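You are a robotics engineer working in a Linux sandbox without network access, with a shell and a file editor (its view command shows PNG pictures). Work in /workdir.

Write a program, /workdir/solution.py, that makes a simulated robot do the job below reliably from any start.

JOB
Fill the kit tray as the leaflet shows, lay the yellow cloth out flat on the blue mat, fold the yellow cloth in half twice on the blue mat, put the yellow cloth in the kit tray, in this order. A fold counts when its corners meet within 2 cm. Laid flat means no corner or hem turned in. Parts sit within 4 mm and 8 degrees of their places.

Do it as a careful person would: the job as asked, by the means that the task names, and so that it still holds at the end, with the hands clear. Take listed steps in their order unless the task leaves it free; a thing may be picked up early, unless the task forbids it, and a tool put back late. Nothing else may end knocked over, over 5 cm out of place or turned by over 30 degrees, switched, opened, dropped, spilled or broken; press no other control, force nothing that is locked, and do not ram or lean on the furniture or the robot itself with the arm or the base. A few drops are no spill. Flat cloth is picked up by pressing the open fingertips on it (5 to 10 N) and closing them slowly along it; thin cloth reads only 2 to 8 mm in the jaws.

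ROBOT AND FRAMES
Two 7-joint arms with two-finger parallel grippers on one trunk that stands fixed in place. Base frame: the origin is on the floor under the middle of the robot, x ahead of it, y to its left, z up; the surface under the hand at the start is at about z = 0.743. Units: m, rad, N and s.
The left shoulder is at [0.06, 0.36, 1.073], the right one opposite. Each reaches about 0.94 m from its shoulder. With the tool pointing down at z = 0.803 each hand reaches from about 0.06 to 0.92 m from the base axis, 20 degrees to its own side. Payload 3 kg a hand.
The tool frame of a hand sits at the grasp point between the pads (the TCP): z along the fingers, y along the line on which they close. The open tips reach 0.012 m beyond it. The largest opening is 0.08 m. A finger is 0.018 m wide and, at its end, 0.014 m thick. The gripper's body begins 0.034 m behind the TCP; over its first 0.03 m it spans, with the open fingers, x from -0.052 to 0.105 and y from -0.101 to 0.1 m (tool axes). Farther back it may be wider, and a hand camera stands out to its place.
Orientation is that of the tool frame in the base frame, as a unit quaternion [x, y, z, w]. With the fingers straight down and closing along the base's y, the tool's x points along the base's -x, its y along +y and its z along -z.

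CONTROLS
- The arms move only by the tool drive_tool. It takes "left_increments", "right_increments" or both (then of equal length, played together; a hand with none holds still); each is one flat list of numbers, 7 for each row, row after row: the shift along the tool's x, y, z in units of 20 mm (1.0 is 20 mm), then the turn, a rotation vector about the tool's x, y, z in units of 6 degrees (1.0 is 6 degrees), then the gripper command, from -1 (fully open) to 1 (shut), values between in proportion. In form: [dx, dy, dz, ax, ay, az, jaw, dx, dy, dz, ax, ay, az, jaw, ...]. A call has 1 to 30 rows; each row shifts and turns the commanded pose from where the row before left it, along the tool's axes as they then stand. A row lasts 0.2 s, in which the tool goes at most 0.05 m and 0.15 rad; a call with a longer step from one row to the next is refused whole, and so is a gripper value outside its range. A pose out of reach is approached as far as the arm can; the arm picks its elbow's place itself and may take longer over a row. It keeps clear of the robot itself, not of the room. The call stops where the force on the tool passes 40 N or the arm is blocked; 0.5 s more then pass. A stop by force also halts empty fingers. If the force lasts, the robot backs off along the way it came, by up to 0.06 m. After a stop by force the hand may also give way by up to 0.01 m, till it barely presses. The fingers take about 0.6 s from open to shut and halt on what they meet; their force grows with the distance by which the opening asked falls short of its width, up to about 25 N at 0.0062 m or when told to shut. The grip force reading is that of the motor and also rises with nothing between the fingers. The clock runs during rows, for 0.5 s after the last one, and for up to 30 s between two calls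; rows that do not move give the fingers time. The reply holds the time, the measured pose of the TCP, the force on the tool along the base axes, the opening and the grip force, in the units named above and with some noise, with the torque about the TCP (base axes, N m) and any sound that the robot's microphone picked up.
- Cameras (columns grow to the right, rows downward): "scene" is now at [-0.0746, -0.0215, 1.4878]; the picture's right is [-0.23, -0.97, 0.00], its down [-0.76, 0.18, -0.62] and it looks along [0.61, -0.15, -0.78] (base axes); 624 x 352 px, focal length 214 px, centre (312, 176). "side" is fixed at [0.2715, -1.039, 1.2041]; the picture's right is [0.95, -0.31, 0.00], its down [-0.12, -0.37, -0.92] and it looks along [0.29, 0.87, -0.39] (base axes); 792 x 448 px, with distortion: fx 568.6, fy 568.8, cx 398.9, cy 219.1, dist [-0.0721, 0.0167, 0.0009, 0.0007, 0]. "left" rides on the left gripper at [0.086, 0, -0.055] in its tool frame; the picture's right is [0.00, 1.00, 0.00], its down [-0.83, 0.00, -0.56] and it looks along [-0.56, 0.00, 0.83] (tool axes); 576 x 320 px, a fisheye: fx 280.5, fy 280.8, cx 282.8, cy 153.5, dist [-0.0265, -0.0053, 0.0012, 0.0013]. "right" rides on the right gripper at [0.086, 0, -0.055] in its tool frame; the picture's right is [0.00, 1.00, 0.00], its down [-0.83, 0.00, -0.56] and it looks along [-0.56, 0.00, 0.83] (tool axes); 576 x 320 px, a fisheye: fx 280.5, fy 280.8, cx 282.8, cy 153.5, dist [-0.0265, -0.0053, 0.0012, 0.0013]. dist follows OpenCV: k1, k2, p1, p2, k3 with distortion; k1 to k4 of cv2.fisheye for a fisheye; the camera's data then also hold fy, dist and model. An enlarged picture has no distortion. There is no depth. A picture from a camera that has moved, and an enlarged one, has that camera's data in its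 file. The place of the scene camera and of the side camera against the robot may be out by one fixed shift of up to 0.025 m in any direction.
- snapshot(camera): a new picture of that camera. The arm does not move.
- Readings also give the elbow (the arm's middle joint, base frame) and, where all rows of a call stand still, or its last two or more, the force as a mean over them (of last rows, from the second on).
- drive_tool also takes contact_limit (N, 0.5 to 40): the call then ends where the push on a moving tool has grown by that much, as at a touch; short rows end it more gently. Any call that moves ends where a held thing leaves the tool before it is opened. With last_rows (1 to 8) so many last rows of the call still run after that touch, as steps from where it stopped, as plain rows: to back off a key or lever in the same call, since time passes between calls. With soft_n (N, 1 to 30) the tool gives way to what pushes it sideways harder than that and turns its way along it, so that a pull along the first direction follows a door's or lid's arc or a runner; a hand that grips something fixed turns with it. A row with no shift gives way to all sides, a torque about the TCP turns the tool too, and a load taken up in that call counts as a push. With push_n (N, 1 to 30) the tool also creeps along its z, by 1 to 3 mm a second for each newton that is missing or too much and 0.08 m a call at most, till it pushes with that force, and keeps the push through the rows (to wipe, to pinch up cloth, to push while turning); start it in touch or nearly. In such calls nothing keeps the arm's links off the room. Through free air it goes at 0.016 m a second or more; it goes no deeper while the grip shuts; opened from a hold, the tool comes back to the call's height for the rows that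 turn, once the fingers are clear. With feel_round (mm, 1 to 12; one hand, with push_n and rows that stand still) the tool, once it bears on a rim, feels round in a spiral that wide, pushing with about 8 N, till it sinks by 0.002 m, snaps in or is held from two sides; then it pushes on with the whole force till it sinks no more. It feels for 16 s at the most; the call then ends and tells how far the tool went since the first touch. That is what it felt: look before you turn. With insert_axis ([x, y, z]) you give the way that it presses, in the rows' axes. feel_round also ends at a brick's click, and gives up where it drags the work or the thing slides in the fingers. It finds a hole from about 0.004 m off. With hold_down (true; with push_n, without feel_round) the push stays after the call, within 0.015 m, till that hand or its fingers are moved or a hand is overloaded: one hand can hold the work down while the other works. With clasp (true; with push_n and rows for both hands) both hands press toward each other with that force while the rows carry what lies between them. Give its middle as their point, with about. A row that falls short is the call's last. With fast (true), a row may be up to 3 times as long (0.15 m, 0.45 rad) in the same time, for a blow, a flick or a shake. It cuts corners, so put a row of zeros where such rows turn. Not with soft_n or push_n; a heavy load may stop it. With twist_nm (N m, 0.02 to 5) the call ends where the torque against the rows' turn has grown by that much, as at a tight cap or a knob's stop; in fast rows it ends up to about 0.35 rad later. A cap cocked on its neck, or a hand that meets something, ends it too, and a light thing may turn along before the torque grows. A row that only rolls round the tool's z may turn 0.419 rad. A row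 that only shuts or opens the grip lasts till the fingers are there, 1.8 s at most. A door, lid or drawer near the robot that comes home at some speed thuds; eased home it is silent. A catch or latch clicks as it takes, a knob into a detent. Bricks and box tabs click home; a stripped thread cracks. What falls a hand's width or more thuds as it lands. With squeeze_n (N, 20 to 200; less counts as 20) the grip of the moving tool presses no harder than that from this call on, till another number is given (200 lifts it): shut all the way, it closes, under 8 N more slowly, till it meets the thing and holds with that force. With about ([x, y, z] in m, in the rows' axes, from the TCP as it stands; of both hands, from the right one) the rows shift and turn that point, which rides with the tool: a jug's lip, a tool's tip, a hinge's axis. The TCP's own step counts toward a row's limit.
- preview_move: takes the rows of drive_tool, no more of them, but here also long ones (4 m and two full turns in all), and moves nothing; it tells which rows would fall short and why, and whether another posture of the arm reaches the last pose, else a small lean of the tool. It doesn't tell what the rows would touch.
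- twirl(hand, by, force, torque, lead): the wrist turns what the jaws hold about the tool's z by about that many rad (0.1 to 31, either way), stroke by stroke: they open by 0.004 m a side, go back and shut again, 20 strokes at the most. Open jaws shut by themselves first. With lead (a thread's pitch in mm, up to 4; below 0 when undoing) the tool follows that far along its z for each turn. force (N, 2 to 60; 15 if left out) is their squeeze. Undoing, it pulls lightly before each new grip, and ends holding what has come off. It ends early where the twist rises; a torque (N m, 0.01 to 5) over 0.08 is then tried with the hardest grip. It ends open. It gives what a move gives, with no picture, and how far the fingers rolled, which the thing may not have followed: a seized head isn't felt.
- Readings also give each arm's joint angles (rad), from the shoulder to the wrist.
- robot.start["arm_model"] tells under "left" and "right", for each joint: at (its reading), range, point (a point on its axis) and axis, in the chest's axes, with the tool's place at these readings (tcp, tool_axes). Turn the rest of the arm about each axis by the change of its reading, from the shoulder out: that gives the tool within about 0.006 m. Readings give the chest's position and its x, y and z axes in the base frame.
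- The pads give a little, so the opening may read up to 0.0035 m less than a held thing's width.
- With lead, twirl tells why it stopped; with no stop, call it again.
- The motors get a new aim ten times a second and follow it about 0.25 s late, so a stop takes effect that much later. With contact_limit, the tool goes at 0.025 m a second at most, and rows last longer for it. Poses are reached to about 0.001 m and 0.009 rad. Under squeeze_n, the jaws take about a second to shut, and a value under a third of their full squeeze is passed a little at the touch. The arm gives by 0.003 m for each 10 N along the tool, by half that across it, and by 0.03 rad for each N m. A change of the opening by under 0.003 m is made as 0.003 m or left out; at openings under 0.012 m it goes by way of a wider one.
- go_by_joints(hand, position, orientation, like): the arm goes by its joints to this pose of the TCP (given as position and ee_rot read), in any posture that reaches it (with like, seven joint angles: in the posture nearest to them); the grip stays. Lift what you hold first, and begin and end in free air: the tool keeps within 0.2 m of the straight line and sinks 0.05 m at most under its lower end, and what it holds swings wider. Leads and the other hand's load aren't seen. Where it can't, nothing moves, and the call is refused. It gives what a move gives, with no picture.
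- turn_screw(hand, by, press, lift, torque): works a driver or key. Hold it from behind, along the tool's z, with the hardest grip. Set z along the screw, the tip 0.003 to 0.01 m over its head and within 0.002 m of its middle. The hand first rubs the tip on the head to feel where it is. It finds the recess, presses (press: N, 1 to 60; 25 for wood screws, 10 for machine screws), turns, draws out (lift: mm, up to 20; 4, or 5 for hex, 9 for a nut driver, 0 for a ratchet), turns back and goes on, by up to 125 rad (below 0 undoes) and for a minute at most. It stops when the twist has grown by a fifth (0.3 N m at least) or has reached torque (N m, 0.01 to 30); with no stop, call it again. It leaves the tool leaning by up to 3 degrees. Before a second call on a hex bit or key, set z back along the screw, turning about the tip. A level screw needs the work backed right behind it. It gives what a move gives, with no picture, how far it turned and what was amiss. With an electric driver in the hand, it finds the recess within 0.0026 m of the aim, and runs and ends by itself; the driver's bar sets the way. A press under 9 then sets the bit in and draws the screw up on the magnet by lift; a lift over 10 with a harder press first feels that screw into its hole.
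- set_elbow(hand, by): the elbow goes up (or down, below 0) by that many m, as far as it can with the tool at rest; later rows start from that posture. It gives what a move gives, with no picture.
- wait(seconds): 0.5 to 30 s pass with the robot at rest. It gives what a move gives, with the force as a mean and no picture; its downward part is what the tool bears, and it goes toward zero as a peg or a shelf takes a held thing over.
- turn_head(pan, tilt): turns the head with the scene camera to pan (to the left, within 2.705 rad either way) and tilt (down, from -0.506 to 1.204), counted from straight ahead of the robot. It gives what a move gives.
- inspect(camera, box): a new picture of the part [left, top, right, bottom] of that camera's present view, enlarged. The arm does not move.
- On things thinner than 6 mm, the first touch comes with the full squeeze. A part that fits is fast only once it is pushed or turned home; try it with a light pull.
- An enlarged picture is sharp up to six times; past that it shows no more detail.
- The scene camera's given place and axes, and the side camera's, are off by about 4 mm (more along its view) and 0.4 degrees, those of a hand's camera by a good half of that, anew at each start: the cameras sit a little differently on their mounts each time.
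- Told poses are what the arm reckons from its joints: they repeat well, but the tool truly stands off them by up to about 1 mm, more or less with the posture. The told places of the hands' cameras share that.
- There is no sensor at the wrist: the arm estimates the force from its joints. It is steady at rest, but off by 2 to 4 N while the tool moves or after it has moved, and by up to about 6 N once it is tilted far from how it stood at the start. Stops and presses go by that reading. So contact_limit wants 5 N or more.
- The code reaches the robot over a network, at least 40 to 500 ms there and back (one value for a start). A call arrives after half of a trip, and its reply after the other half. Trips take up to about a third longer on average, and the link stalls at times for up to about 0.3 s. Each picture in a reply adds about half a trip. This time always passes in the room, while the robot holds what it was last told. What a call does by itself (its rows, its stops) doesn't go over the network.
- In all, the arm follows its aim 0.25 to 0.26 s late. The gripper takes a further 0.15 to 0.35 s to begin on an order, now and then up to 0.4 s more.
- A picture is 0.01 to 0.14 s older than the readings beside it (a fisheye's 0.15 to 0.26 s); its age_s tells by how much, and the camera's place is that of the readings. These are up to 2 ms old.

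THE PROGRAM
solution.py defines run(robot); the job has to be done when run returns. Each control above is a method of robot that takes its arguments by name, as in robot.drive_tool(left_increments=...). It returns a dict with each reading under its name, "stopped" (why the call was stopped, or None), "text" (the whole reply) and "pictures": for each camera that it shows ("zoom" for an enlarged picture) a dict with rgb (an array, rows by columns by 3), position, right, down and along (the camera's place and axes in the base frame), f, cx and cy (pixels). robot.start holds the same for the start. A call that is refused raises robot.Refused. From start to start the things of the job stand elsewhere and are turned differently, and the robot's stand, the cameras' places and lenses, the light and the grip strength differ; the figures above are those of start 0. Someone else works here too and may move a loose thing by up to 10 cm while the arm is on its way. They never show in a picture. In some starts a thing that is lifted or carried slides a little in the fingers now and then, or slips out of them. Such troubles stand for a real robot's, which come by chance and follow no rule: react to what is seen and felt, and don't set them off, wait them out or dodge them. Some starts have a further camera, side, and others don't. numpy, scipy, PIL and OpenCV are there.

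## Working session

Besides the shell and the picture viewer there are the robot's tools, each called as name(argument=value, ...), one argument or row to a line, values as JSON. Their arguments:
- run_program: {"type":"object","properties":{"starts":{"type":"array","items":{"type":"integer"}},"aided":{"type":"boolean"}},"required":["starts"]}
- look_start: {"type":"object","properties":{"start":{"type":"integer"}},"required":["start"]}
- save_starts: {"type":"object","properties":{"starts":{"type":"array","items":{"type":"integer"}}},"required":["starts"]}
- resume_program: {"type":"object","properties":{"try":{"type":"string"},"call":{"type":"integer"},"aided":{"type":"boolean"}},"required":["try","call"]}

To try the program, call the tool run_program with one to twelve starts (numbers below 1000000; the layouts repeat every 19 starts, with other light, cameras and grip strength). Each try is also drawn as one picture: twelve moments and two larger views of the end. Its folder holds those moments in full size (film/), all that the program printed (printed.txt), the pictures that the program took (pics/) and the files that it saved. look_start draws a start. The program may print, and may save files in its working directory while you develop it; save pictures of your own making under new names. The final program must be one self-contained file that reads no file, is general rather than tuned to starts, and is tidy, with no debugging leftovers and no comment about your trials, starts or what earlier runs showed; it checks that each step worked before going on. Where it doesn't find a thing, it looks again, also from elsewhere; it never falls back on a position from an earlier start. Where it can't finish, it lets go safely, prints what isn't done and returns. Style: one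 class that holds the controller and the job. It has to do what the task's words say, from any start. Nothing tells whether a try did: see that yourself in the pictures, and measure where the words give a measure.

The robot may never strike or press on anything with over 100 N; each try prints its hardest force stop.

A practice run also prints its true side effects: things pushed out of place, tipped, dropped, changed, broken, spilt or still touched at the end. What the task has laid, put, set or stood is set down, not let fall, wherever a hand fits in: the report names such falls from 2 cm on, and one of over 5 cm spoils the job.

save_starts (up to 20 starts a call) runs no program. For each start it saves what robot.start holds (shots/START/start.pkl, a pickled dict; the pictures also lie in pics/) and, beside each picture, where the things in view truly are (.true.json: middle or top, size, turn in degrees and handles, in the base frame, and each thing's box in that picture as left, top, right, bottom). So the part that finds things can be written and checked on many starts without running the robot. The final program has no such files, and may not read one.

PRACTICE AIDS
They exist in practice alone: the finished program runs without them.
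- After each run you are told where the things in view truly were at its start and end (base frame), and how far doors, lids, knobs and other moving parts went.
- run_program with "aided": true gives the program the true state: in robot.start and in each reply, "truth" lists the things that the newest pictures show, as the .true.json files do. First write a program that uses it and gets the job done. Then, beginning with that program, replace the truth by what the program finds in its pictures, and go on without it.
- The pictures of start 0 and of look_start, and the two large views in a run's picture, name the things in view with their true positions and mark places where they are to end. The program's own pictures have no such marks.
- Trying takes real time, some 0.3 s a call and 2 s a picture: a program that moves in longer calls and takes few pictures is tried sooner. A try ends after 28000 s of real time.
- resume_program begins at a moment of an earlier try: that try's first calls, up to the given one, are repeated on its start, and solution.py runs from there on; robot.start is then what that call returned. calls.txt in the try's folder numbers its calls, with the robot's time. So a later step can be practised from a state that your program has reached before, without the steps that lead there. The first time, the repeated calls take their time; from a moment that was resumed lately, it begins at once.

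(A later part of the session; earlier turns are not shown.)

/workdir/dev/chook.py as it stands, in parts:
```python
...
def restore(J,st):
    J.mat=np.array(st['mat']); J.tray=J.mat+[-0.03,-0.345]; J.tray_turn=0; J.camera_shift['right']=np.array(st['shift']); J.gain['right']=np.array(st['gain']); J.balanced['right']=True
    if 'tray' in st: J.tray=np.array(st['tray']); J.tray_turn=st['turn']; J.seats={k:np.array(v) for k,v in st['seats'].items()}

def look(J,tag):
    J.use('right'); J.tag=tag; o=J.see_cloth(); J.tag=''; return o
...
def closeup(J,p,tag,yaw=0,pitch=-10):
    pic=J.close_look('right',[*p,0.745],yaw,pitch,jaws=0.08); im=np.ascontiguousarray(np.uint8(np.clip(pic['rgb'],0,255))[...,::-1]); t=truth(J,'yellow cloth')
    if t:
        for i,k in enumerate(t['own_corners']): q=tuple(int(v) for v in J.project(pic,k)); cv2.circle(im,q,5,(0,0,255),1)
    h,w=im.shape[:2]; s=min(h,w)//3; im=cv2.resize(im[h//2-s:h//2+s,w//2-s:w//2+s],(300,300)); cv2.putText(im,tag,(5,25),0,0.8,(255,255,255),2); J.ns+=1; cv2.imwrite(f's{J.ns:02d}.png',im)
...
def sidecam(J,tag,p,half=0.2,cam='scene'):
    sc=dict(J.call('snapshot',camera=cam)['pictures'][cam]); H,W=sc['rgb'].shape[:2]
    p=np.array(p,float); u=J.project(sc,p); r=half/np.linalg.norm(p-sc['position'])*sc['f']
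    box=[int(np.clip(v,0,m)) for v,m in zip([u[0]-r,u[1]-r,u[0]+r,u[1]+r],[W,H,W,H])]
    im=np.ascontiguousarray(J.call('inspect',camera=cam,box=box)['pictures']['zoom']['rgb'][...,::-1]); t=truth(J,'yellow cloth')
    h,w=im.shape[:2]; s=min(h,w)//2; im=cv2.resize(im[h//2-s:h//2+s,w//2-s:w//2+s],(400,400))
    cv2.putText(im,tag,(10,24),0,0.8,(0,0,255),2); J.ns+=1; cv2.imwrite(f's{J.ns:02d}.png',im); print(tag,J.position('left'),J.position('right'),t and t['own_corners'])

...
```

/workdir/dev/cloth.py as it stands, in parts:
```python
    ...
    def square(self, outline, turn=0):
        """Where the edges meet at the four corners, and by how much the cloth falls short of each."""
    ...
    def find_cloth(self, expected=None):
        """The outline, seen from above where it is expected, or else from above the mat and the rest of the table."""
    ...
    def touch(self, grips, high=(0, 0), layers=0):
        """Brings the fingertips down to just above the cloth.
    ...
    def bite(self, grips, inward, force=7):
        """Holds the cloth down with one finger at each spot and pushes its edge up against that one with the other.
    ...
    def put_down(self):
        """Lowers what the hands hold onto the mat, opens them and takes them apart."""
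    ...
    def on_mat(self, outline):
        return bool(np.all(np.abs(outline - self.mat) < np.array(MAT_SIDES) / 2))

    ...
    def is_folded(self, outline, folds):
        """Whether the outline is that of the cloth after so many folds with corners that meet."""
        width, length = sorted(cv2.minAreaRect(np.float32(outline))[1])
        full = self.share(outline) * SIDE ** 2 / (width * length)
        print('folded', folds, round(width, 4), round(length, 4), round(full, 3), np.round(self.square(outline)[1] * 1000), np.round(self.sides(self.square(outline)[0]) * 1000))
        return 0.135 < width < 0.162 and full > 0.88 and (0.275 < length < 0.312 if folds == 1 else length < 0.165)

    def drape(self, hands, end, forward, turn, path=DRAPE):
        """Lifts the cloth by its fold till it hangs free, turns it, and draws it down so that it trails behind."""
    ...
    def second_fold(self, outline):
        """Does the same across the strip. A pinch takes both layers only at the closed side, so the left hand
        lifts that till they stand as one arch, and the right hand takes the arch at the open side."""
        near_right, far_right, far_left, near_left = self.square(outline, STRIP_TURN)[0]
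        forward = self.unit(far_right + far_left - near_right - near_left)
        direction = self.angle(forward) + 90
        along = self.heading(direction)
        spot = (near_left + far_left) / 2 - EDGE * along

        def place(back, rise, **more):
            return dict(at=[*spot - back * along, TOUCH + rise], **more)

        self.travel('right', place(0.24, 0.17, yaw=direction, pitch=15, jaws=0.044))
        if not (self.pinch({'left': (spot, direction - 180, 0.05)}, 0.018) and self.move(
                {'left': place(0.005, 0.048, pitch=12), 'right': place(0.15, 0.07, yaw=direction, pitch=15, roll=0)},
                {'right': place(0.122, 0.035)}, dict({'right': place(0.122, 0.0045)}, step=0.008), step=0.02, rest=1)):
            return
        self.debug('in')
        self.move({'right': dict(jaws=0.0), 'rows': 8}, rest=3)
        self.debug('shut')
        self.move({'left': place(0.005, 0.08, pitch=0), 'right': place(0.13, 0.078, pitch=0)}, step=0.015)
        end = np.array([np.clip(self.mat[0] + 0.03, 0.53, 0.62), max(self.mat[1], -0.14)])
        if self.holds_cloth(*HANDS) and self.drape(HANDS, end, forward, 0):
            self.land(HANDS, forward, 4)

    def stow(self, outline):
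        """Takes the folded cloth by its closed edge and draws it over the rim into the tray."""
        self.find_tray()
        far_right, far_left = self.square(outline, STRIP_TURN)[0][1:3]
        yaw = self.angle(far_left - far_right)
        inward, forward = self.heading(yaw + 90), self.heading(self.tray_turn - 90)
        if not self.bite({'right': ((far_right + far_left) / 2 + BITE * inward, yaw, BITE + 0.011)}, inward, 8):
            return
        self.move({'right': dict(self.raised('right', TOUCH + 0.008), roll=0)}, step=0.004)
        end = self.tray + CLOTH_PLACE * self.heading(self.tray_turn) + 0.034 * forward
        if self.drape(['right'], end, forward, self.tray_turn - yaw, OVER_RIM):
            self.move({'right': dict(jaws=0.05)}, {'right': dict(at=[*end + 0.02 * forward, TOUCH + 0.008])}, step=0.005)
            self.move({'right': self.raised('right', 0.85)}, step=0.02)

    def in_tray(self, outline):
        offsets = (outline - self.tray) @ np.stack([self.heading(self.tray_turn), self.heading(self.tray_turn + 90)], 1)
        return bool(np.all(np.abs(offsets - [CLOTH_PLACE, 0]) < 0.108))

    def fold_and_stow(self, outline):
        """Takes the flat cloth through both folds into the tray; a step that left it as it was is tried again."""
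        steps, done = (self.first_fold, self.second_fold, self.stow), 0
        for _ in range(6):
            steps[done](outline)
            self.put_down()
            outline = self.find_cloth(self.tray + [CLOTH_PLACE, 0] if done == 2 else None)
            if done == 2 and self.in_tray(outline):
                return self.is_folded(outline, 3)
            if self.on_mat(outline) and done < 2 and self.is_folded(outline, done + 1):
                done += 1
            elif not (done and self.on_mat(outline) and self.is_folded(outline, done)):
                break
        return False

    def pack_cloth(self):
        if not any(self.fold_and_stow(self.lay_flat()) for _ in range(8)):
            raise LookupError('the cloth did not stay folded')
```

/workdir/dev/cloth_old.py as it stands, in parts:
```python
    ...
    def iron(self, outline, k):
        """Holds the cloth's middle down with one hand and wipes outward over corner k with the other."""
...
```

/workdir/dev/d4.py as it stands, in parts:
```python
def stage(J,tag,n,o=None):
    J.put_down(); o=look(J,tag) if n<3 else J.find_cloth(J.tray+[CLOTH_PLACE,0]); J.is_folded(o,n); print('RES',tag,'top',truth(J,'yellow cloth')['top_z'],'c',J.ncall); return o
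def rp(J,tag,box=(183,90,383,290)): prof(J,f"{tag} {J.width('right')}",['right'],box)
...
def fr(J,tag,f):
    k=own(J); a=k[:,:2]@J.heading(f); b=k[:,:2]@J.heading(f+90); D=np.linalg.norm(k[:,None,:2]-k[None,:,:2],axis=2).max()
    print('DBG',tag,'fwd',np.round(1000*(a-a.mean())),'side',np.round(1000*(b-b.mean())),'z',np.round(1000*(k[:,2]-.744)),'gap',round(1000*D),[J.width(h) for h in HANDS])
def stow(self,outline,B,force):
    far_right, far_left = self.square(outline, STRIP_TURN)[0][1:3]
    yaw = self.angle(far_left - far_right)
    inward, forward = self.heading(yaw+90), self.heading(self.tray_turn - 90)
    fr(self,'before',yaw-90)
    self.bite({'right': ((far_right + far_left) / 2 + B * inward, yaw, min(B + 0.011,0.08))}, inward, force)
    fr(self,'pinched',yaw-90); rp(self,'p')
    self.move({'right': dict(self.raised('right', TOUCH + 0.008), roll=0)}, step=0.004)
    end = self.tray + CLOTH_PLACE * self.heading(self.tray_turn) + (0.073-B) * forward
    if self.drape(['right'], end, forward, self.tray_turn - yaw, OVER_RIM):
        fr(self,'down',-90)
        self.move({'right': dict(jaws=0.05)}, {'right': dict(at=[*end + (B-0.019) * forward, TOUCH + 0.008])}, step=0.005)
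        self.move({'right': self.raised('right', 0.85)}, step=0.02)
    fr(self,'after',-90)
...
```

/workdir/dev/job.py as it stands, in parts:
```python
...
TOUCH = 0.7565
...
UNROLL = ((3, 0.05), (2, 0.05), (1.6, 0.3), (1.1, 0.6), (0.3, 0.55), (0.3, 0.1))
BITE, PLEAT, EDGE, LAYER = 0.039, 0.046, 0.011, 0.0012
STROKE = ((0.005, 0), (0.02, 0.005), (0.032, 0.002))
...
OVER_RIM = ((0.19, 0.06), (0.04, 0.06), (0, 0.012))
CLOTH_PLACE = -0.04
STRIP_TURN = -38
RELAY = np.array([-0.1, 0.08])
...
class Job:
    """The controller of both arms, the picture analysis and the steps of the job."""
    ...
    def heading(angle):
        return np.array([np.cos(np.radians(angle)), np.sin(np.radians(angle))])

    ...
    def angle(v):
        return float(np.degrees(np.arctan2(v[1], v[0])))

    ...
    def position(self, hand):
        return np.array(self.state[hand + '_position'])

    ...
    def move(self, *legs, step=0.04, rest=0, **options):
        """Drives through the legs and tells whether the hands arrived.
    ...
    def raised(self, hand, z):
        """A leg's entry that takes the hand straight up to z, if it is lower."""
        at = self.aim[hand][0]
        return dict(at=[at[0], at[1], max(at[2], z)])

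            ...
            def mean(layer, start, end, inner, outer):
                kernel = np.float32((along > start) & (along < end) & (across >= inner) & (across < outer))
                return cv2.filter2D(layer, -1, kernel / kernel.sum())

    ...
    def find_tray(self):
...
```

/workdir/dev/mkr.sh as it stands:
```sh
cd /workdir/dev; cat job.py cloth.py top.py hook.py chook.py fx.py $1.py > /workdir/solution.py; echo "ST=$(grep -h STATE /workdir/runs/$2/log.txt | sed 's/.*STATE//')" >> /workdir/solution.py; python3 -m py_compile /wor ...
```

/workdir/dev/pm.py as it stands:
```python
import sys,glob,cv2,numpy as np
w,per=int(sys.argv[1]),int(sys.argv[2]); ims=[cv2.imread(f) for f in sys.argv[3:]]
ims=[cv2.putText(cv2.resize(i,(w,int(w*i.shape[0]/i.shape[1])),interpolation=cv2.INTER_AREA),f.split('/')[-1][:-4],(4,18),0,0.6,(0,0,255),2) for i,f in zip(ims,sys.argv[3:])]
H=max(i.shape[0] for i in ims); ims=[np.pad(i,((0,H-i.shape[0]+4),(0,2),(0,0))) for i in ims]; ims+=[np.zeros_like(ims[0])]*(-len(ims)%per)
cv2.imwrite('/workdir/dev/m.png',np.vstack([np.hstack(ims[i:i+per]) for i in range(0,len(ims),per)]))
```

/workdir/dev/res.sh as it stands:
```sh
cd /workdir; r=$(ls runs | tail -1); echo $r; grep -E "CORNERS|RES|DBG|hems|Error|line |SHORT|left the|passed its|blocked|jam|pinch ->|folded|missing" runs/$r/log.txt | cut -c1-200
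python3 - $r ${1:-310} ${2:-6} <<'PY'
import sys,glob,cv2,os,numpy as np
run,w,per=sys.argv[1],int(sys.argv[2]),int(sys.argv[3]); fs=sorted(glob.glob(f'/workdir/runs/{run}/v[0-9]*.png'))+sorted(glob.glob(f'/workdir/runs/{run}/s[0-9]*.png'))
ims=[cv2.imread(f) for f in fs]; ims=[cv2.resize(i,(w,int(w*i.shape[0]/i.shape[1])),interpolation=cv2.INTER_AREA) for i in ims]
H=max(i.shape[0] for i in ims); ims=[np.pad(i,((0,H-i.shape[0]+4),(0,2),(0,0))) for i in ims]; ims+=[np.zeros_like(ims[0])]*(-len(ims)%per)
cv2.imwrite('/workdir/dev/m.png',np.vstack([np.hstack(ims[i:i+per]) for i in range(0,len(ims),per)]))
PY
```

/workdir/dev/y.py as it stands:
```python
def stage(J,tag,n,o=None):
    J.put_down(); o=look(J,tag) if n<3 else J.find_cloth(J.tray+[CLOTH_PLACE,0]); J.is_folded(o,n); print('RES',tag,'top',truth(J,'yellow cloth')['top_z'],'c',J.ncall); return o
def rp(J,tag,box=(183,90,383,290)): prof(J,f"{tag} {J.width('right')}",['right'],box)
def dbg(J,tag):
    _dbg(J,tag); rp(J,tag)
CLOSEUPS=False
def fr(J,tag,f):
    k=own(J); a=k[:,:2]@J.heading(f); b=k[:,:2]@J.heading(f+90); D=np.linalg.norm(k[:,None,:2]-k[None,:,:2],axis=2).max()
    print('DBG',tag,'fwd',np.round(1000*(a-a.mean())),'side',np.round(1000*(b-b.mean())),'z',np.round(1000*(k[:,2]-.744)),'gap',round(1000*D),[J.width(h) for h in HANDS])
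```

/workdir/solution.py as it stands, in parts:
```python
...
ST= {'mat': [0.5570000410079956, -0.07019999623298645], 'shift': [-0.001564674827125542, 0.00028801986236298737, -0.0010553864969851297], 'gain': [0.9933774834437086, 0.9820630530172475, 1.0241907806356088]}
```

View /workdir/dev/m.png

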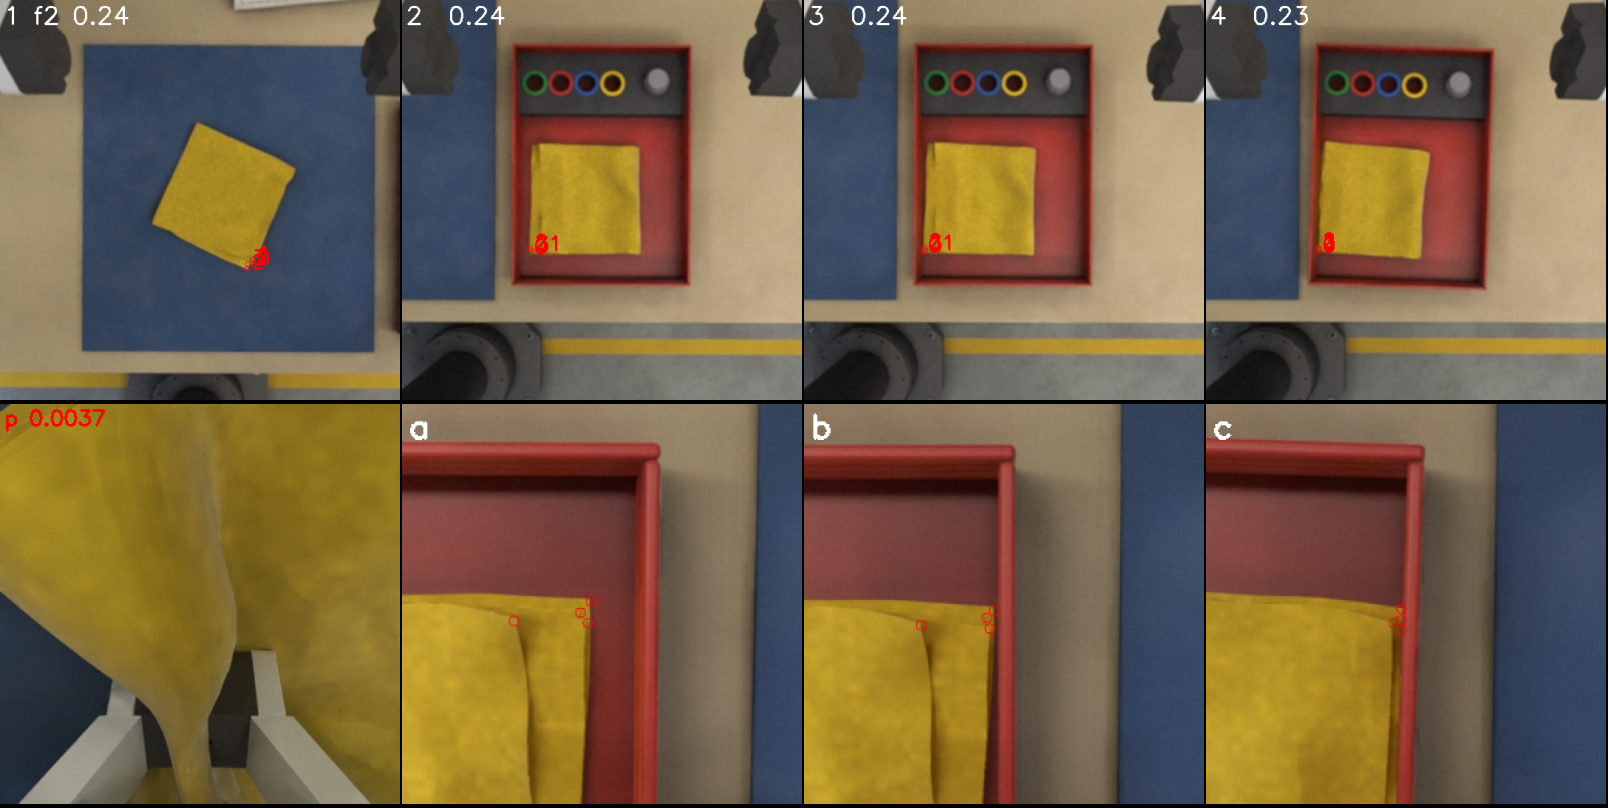

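```bash
cd /workdir/dev; cp cloth.py cloth_old8.py; python3 - <<'E'
s=open('cloth.py').read()
a=s.index('    def stow(self'); b=s.index('    def pack_cloth')
s=s[:a]+'''    def stow(self, outline):
        """Pushes the folded cloth's closed side up to an arch, and draws it by that over the rim into the tray."""
        self.find_tray()
        far_right, far_left = self.square(outline, STRIP_TURN)[0][1:3]
        yaw = self.angle(far_left - far_right)
        inward, forward = self.heading(yaw + 90), self.heading(self.tray_turn - 90)
        if not self.bite({'right': ((far_right + far_left) / 2 + ARCH * inward, yaw, ARCH + 0.011)}, inward, 8):
            return
        self.move({'right': dict(self.raised('right', TOUCH + 0.008), roll=0)}, step=0.004)
        end = self.tray + CLOTH_PLACE * self.heading(self.tray_turn) + 0.009 * forward
        if self.drape(['right'], end, forward, self.tray_turn - yaw, OVER_RIM):
            self.move({'right': dict(jaws=0.05)}, {'right': dict(at=[*end + 0.045 * forward, TOUCH + 0.008])}, step=0.005)
            self.move({'right': self.raised('right', 0.85)}, step=0.02)

    def in_tray(self, points):
        """The points' offsets from the middle of the tray's free part, ahead and to the left."""
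        axes = np.stack([self.heading(self.tray_turn), self.heading(self.tray_turn + 90)], 1)
        return (points - self.tray) @ axes - [CLOTH_PLACE, 0]

    def square_up(self, outline):
        """Slides the cloth in the tray till its open edges butt against the left wall, which lines them up."""
        left, spot = self.heading(self.tray_turn + 90), outline.mean(axis=0)
        way = np.clip(FREE - self.in_tray(outline)[:, 1].max() + 0.016, 0.016, 0.06)
        if self.touch({'right': (spot + 0.012 * left, self.tray_turn + 90, 0.08)}, layers=3):
            self.move({'right': {}, 'rows': 4},
                      {'right': dict(at=self.aim['right'][0] + [*way * left, 0])}, step=0.003, push_n=3)
        self.move({'right': self.raised('right', 0.85)}, step=0.02)

    def fold_and_stow(self, outline):
        """Takes the flat cloth through both folds into the tray; a step that left it as it was is tried again."""
        steps, done = (self.first_fold, self.second_fold, self.stow), 0
        for _ in range(6):
            steps[done](outline)
            self.put_down()
            outline = self.find_cloth(self.tray + [CLOTH_PLACE, 0] if done == 2 else None)
            if done == 2 and np.abs(self.in_tray(outline)).max() < FREE + 0.004:
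                self.is_folded(outline, 3)
                self.square_up(outline)
                return self.is_folded(self.find_cloth(self.tray + [CLOTH_PLACE, 0]), 4)
            if self.on_mat(outline) and done < 2 and self.is_folded(outline, done + 1):
                done += 1
            elif not (done and self.on_mat(outline) and self.is_folded(outline, done)):
                break
        return False

'''+s[b:]
s=s.replace("place(0.24, 0.17, yaw=direction, pitch=15, jaws=0.044)","place(0.24, 0.17, yaw=direction, pitch=15, jaws=SCOOP[1])").replace("place(0.005, 0.048, pitch=12)","place(0.005, SCOOP[0], pitch=12)").replace("place(0.122, 0.0045)","place(0.122, SCOOP[2])")
open('cloth.py','w').write(s)
j=open('job.py').read()
j=j.replace("CLOTH_PLACE = -0.04\n","CLOTH_PLACE, FREE = -0.04, 0.108\nSCOOP = (0.048, 0.044, 0.0045)\n").replace("BITE, PLEAT, EDGE, LAYER = 0.039,","ARCH, BITE, PLEAT, EDGE, LAYER = 0.066, 0.039,")
open('job.py','w').write(j)
E
cp y.py d4.py; cat >> d4.py <<'E'
def dbg2(J,t): fr(J,t,-38); rp(J,t)
def dev(J):
    global SCOOP
    SCOOP=(0.04,0.036,0.0055); Job.debug=dbg2
    restore(J,ST); o=look(J,'f1'); fr(J,'f1',-38); J.second_fold(o); o=stage(J,'f2',2); fr(J,'f2',-38); Job.debug=lambda J,t:None
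    J.stow(o); o=stage(J,'tray',3); J.square_up(o); o=stage(J,'sq',4); closeup(J,J.square(o)[0][3],'c',0,-30)
E
sh mkr.sh d4 104_start51
```

```text
(no output)
```

resume_program(
  try="111_start51",
  call=137,
  aided=true,
)

```text
start 51: the program ran to its end; ended at 447 s after 59 calls; force stops 0; side effects: none; picture: runs/123_start51/film.png
truly, at the start (base frame, m): green service fuse middle [0.515, 0.286, 0.765], turned -145.0 degrees; red service fuse middle [0.492, 0.34, 0.765], turned 35.0 degrees; blue service fuse middle [0.385, 0.276, 0.765], turned 121.0 degrees; yellow service fuse middle [0.453, 0.168, 0.765], turned 53.0 degrees; purple tape roll middle [0.441, 0.429, 0.749], turned -129.0 degrees; yellow cloth middle [0.649, 0.293, 0.757], its own corners [[0.666, 0.39, 0.741], [0.646, 0.3, 0.741], [0.603, 0.157, 0.741], [0.578, 0.321, 0.742]], 26% lying open; blue mat top [0.56, -0.07, 0.743], turned -90.0 degrees; kit tray top [0.49, -0.415, 0.744], turned -90.0 degrees
truly, at the end (base frame, m): green service fuse middle [0.558, 0.608, 0.765], turned 135.0 degrees; red service fuse middle [0.502, 0.61, 0.765], turned -20.0 degrees; blue service fuse middle [0.439, 0.609, 0.765], turned 46.0 degrees; yellow service fuse middle [0.381, 0.609, 0.765], turned -16.0 degrees; purple tape roll middle [0.627, 0.608, 0.749], turned 131.0 degrees; yellow cloth middle [0.489, -0.375, 0.749], its own corners [[0.418, -0.305, 0.745], [0.43, -0.321, 0.768], [0.427, -0.305, 0.747], [0.424, -0.305, 0.746]], 25% lying open; blue mat top [0.56, -0.07, 0.743], turned -90.0 degrees; kit tray top [0.49, -0.415, 0.744], turned -90.0 degrees; kit tray middle [0.53, -0.415, 0.76], turned -90.0 degrees
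```

```bash
cd /workdir/dev; sh res.sh 380 5
```

```text
123_start51
 DBG f1 fwd [ 149. -146. -149.  146.] side [-2. -2.  3.  1.] z [ 0. 11.  0.  0.] gap 298 [0.0503, 0.08]
 pinch -> True [0.0025]
 DBG in fwd [ 136. -133. -137.  133.] side [-2.  1.  3. -1.] z [ 1. 11.  0.  0.] gap 273 [0.0025, 0.0357]
 DBG shut fwd [ 116. -113. -119.  116.] side [-1. -1.  0.  1.] z [ 1. 11.  0.  0.] gap 236 [0.0025, 0.0035]
 DBG up fwd [ 18. -21.   0.   3.] side [ 3. -7.  3.  0.] z [47. 55. 44. 45.] gap 40 [0.0025, 0.0032]
 DBG down fwd [ 5.  1. -4. -2.] side [-4.  0. -2.  5.] z [ 0. 12.  0.  0.] gap 11 [0.0027, 0.0035]
 folded 2 0.1491 0.1506 0.976 [7. 2. 2. 2.] [151. 144. 148. 150.]
 RES f2 T [10] c 32
 CORNERS 2 2 -6 z0 | 0 3 z12 | -3 1 z0 | 1 3 z0
 RES f2 top 0.758 c 32
 DBG f2 fwd [ 6. -2. -3. -1.] side [-4.  2. -1.  3.] z [ 0. 12.  0.  0.] gap 10 [0.0503, 0.0795]
 ~ 38 {'push_n': 8} stopped in row 26 (right hand): the held thing left the tool; the commanded r[0.5792, -0.0715, 0.7579] F[-1.5, -0.2, 1.3] w0.013
 jam [0.0127]
 pinch -> True [0.0035]
 folded 3 0.1487 0.1541 0.94 [4. 1. 5. 6.] [147. 136. 154. 154.]
 RES f3 T [21] c 50
 CORNERS 3 -7 4 z1 | 5 -13 z16 | 3 6 z2 | -1 4 z2
 RES tray top 0.767 c 50
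 folded 4 0.1434 0.1561 0.941 [5. 1. 7. 4.] [150. 139. 153. 142.]
 RES f4 T [20] c 57
 CORNERS 4 -6 4 z1 | 5 -12 z24 | 2 4 z3 | 0 4 z2
 RES sq top 0.768 c 57
```

View /workdir/dev/m.png

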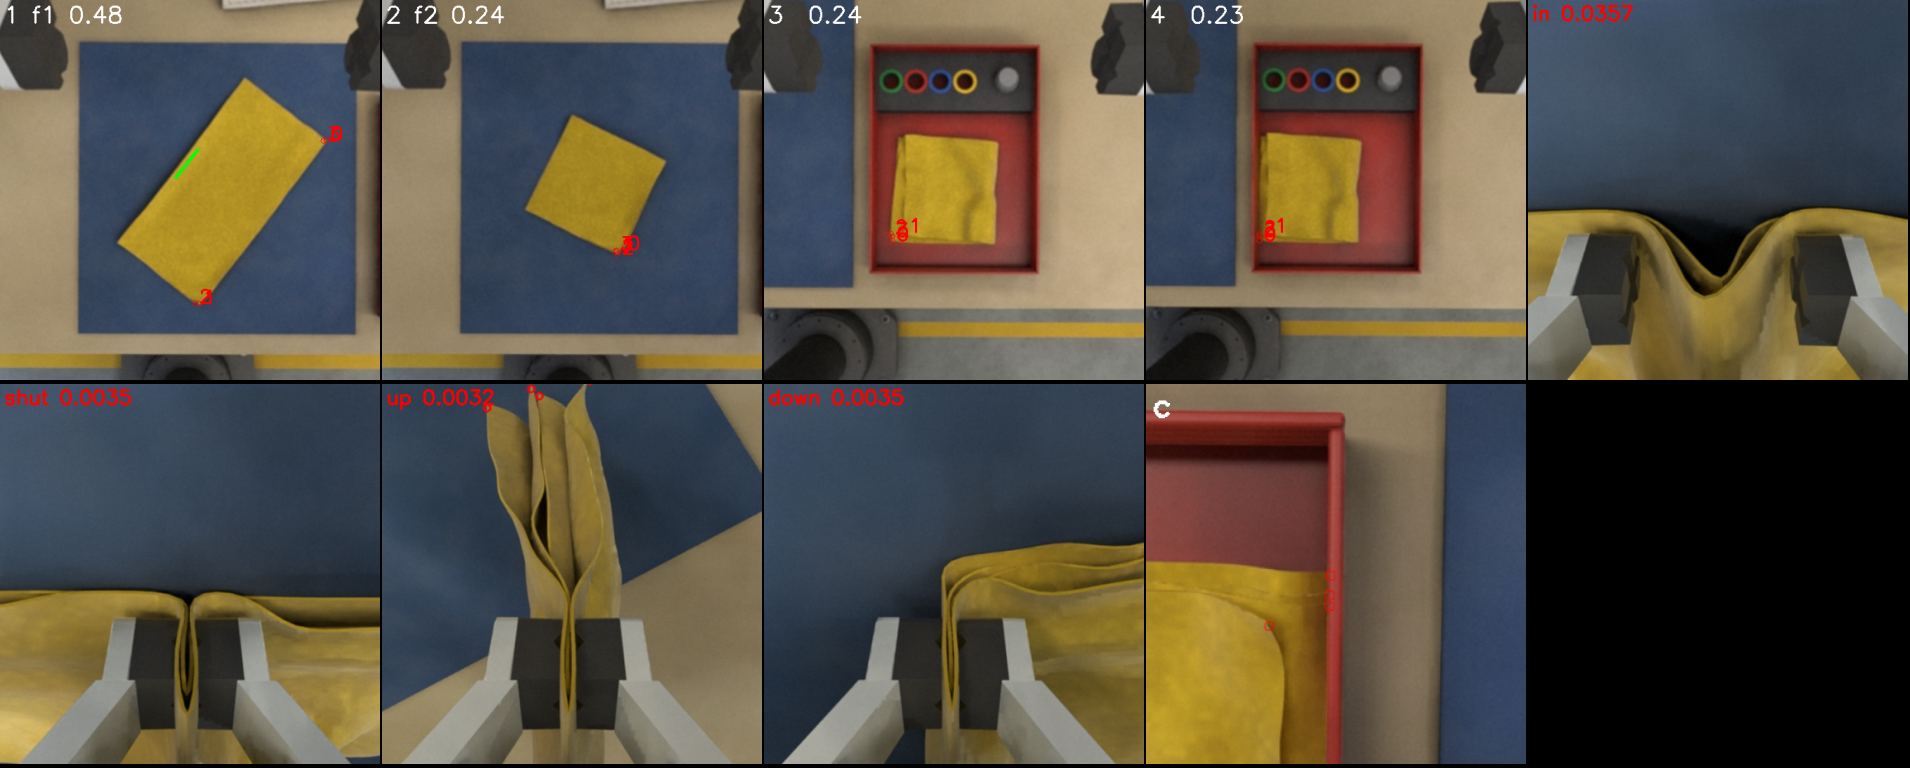

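```bash
cd /workdir/dev; python3 - <<'E'
s=open('cloth.py').read()
a=s.index('    def square_up'); b=s.index('    def fold_and_stow')
s=s[:a]+'''    def iron(self, outline, turn):
        """Holds the folded cloth's closed side, which faces that way, with one finger, and strokes the slack out of
        the upper layers with the other."""
        far_right, far_left = self.square(outline, turn)[0][1:3]
        yaw = self.angle(far_left - far_right)
        inward = self.heading(yaw + 90)
        spot = far_right + 0.04 * self.heading(yaw) + 0.016 * inward
        if self.touch({'right': (spot, yaw, 0.0)}, layers=4):
            self.move({'right': {}, 'rows': 5},
                      {'right': dict(at=[*spot + 0.04 * inward, self.aim['right'][0][2]], jaws=0.08), 'rows': 16},
                      rest=2, push_n=4)
        self.move({'right': self.raised('right', 0.85)}, step=0.02)

'''+s[b:]
s=s.replace("self.square_up(outline)","self.iron(outline, self.tray_turn - 90)")
open('cloth.py','w').write(s)
j=open('job.py').read()
j=j.replace("SCOOP = (0.048, 0.044, 0.0045)","SCOOP = (0.04, 0.036, 0.0055)")
open('job.py','w').write(j)
E
cp y.py d4.py; cat >> d4.py <<'E'
def dev(J):
    restore(J,ST); o=stage(J,'tray',3); closeup(J,o.mean(0),'a',0,-30); J.iron(o,-90); o=stage(J,'sq',4); closeup(J,o.mean(0),'b',0,-30); J.iron(o,-90); o=stage(J,'sq',4); closeup(J,o.mean(0),'c',0,-30)
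E
sh mkr.sh d4 104_start51
```

```text
(no output)
```

resume_program(
  try="123_start51",
  call=186,
  aided=true,
)

```text
start 51: the program ran to its end; ended at 470 s after 24 calls; force stops 0; side effects: none; picture: runs/124_start51/film.png
truly, at the start (base frame, m): green service fuse middle [0.515, 0.286, 0.765], turned -145.0 degrees; red service fuse middle [0.492, 0.34, 0.765], turned 35.0 degrees; blue service fuse middle [0.385, 0.276, 0.765], turned 121.0 degrees; yellow service fuse middle [0.453, 0.168, 0.765], turned 53.0 degrees; purple tape roll middle [0.441, 0.429, 0.749], turned -129.0 degrees; yellow cloth middle [0.649, 0.293, 0.757], its own corners [[0.666, 0.39, 0.741], [0.646, 0.3, 0.741], [0.603, 0.157, 0.741], [0.578, 0.321, 0.742]], 26% lying open; blue mat top [0.56, -0.07, 0.743], turned -90.0 degrees; kit tray top [0.49, -0.415, 0.744], turned -90.0 degrees
truly, at the end (base frame, m): green service fuse middle [0.558, 0.608, 0.765], turned 135.0 degrees; red service fuse middle [0.502, 0.61, 0.765], turned -20.0 degrees; blue service fuse middle [0.439, 0.609, 0.765], turned 46.0 degrees; yellow service fuse middle [0.381, 0.609, 0.765], turned -16.0 degrees; purple tape roll middle [0.627, 0.608, 0.749], turned 131.0 degrees; yellow cloth middle [0.491, -0.333, 0.753], its own corners [[0.425, -0.295, 0.745], [0.459, -0.294, 0.787], [0.435, -0.294, 0.752], [0.432, -0.295, 0.746]], 19% lying open; blue mat top [0.56, -0.07, 0.743], turned -90.0 degrees; kit tray top [0.488, -0.406, 0.744], turned -92.0 degrees; kit tray middle [0.528, -0.407, 0.76], turned -92.0 degrees; service kit leaflet middle [0.933, -0.275, 0.873], turned -84.0 degrees
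```

```bash
cd /workdir/dev; sh res.sh 320 6
```

```text
124_start51
 folded 3 0.1487 0.1546 0.938 [3. 1. 5. 8.] [147. 136. 156. 152.]
 RES f3 T [21] c 4
 CORNERS 3 -7 4 z1 | 5 -13 z16 | 3 6 z2 | -1 4 z2
 RES tray top 0.767 c 4
 folded 4 0.1269 0.1602 0.896 [4. 1. 6. 9.] [146. 128. 160. 118.]
 RES f4 F [36] c 13
 CORNERS 4 -13 -2 z1 | 22 1 z43 | -3 1 z7 | -6 0 z2
 RES sq top 0.793 c 13
 folded 4 0.1101 0.1622 0.882 [ 5. -2.  2.  9.] [145. 110. 155. 100.]
 RES f4 F [34] c 22
 CORNERS 4 -12 0 z1 | 21 0 z43 | -2 0 z8 | -5 0 z2
 RES sq top 0.794 c 22
```

View /workdir/dev/m.png

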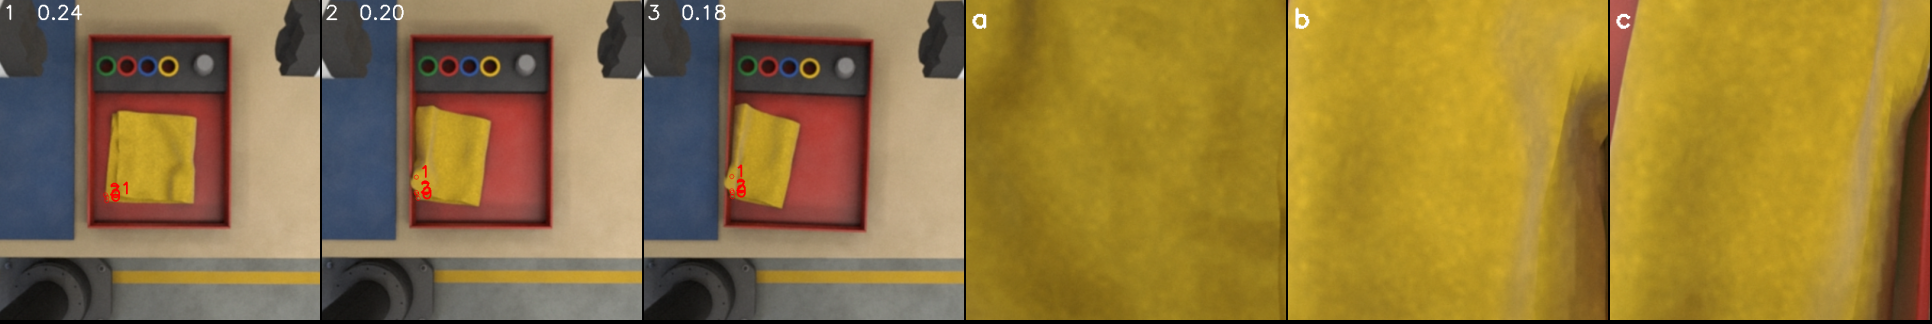

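```bash
cd /workdir/dev; cp y.py z.py; cat >> z.py <<'E'
def stow(self,outline,B,force,path,ahead=0.073):
    far_right, far_left = self.square(outline, STRIP_TURN)[0][1:3]
    yaw = self.angle(far_left - far_right)
    inward, forward = self.heading(yaw+90), self.heading(self.tray_turn - 90)
    fr(self,'before',yaw-90)
    self.bite({'right': ((far_right + far_left) / 2 + B * inward, yaw, min(B + 0.011,0.08))}, inward, force)
    fr(self,'pinched',yaw-90); rp(self,'p')
    self.move({'right': dict(self.raised('right', TOUCH + 0.008), roll=0)}, step=0.004)
    end = self.tray + CLOTH_PLACE * self.heading(self.tray_turn) + (ahead-B) * forward
    if self.drape(['right'], end, forward, self.tray_turn - yaw, path):
        self.move({'right': dict(jaws=0.05)}, {'right': dict(at=[*end + (B-0.019) * forward, TOUCH + 0.008])}, step=0.005)
        self.move({'right': self.raised('right', 0.85)}, step=0.02)
    fr(self,'after',-90)
Job.debug=lambda J,t: (fr(J,t,-90),sidecam(J,t,J.position('right')-[0,0,0.03],0.13,'side'))
E
cp z.py d4.py; cat >> d4.py <<'E'
def dev(J):
    restore(J,ST); o=look(J,'f2'); stow(J,o,0.026,6,((0.19,0.048),(0.05,0.048),(0,0.008))); o=stage(J,'tray',3)
E
sh mkr.sh d4 104_start51
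```

```text
(no output)
```

resume_program(
  try="123_start51",
  call=168,
  aided=true,
)

```text
start 51: the program ran to its end; ended at 428 s after 26 calls; force stops 0; side effects: none; picture: runs/125_start51/film.png
truly, at the start (base frame, m): green service fuse middle [0.515, 0.286, 0.765], turned -145.0 degrees; red service fuse middle [0.492, 0.34, 0.765], turned 35.0 degrees; blue service fuse middle [0.385, 0.276, 0.765], turned 121.0 degrees; yellow service fuse middle [0.453, 0.168, 0.765], turned 53.0 degrees; purple tape roll middle [0.441, 0.429, 0.749], turned -129.0 degrees; yellow cloth middle [0.649, 0.293, 0.757], its own corners [[0.666, 0.39, 0.741], [0.646, 0.3, 0.741], [0.603, 0.157, 0.741], [0.578, 0.321, 0.742]], 26% lying open; blue mat top [0.56, -0.07, 0.743], turned -90.0 degrees; kit tray top [0.49, -0.415, 0.744], turned -90.0 degrees
truly, at the end (base frame, m): green service fuse middle [0.558, 0.608, 0.765], turned 135.0 degrees; red service fuse middle [0.502, 0.61, 0.765], turned -20.0 degrees; blue service fuse middle [0.439, 0.609, 0.765], turned 46.0 degrees; yellow service fuse middle [0.381, 0.609, 0.765], turned -16.0 degrees; purple tape roll middle [0.627, 0.608, 0.749], turned 131.0 degrees; yellow cloth middle [0.482, -0.399, 0.747], its own corners [[0.408, -0.333, 0.745], [0.418, -0.329, 0.757], [0.413, -0.329, 0.746], [0.413, -0.331, 0.745]], 26% lying open; blue mat top [0.56, -0.07, 0.743], turned -90.0 degrees; kit tray top [0.49, -0.415, 0.744], turned -90.0 degrees; kit tray middle [0.53, -0.415, 0.76], turned -90.0 degrees
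```

```bash
cd /workdir/dev; sh res.sh 330 5; cp m.png m1.png; cp z.py d4.py; cat >> d4.py <<'E'
def dev(J):
    restore(J,ST); o=look(J,'f2'); stow(J,o,0.039,8,((0.14,0.17),(0.14,0.125),(0.09,0.095),(0.045,0.055),(0.015,0.023),(0,0.008))); o=stage(J,'tray',3)
E
sh mkr.sh d4 104_start51
```

```text
125_start51
 DBG before fwd [ 5. -2. -4.  0.] side [-5.  2. -1.  3.] z [ 0. 12.  0.  0.] gap 10 [0.0503, 0.0795]
 pinch -> True [0.005]
 DBG pinched fwd [ 5. -2. -4.  0.] side [-6.  3. -0.  3.] z [ 0. 12.  0.  0.] gap 11 [0.0503, 0.005]
 DBG up fwd [ 5. -2. -4.  0.] side [-6.  3.  0.  3.] z [ 0. 12.  0.  0.] gap 11 [0.0503, 0.0045]
 DBG down fwd [ 3. -2. -2.  1.] side [-5.  5.  0.  0.] z [ 1. 13.  2.  1.] gap 11 [0.0503, 0.0045]
 DBG after fwd [ 3. -2. -2.  1.] side [-5.  5.  0.  0.] z [ 1. 13.  2.  1.] gap 11 [0.0503, 0.0495]
 folded 3 0.1496 0.151 0.973 [1. 3. 3. 7.] [146. 149. 153. 149.]
 RES f3 T [10] c 26
 CORNERS 3 -5 -2 z1 | 5 1 z13 | 0 1 z2 | 0 0 z1
 RES tray top 0.757 c 26
```

resume_program(
  try="123_start51",
  call=168,
  aided=true,
)

```text
start 51: the program ran to its end; ended at 435 s after 28 calls; force stops 0; side effects: none; picture: runs/126_start51/film.png
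truly, at the start (base frame, m): green service fuse middle [0.515, 0.286, 0.765], turned -145.0 degrees; red service fuse middle [0.492, 0.34, 0.765], turned 35.0 degrees; blue service fuse middle [0.385, 0.276, 0.765], turned 121.0 degrees; yellow service fuse middle [0.453, 0.168, 0.765], turned 53.0 degrees; purple tape roll middle [0.441, 0.429, 0.749], turned -129.0 degrees; yellow cloth middle [0.649, 0.293, 0.757], its own corners [[0.666, 0.39, 0.741], [0.646, 0.3, 0.741], [0.603, 0.157, 0.741], [0.578, 0.321, 0.742]], 26% lying open; blue mat top [0.56, -0.07, 0.743], turned -90.0 degrees; kit tray top [0.49, -0.415, 0.744], turned -90.0 degrees
truly, at the end (base frame, m): green service fuse middle [0.558, 0.608, 0.765], turned 135.0 degrees; red service fuse middle [0.502, 0.61, 0.765], turned -20.0 degrees; blue service fuse middle [0.439, 0.609, 0.765], turned 46.0 degrees; yellow service fuse middle [0.381, 0.609, 0.765], turned -16.0 degrees; purple tape roll middle [0.627, 0.608, 0.749], turned 131.0 degrees; yellow cloth middle [0.481, -0.391, 0.748], its own corners [[0.413, -0.319, 0.745], [0.406, -0.34, 0.757], [0.414, -0.314, 0.745], [0.419, -0.313, 0.745]], 26% lying open; blue mat top [0.56, -0.07, 0.743], turned -90.0 degrees; kit tray top [0.49, -0.415, 0.744], turned -90.0 degrees; kit tray middle [0.53, -0.415, 0.76], turned -90.0 degrees
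```

```bash
cd /workdir/dev; sh res.sh 330 5; cp m.png m2.png; python3 pm.py 1660 1 m1.png m2.png
```

```text
126_start51
 DBG before fwd [ 5. -2. -4.  0.] side [-5.  2. -1.  3.] z [ 0. 12.  0.  0.] gap 10 [0.0503, 0.0795]
 jam [0.0063]
 pinch -> True [0.0027]
 DBG pinched fwd [ 3.  6. -6. -2.] side [-5.  1.  1.  4.] z [ 0. 14.  0.  0.] gap 12 [0.0503, 0.0027]
 DBG up fwd [  9. -12.  -0.   4.] side [ 25. -21.   1.  -5.] z [36. 65. 31. 32.] gap 51 [0.0503, 0.0025]
 DBG down fwd [-3. 19. -8. -9.] side [-1. -7.  2.  6.] z [ 1. 13.  1.  1.] gap 30 [0.0503, 0.0025]
 DBG after fwd [-3. 19. -8. -9.] side [ 0. -7.  1.  6.] z [ 1. 13.  1.  1.] gap 30 [0.0503, 0.05]
 folded 3 0.1543 0.1549 0.921 [-1.  5.  7. 15.] [142. 152. 158. 149.]
 RES f3 T [29] c 28
 CORNERS 3 0 2 z1 | -6 -18 z13 | 1 7 z1 | 6 8 z1
 RES tray top 0.771 c 28
```

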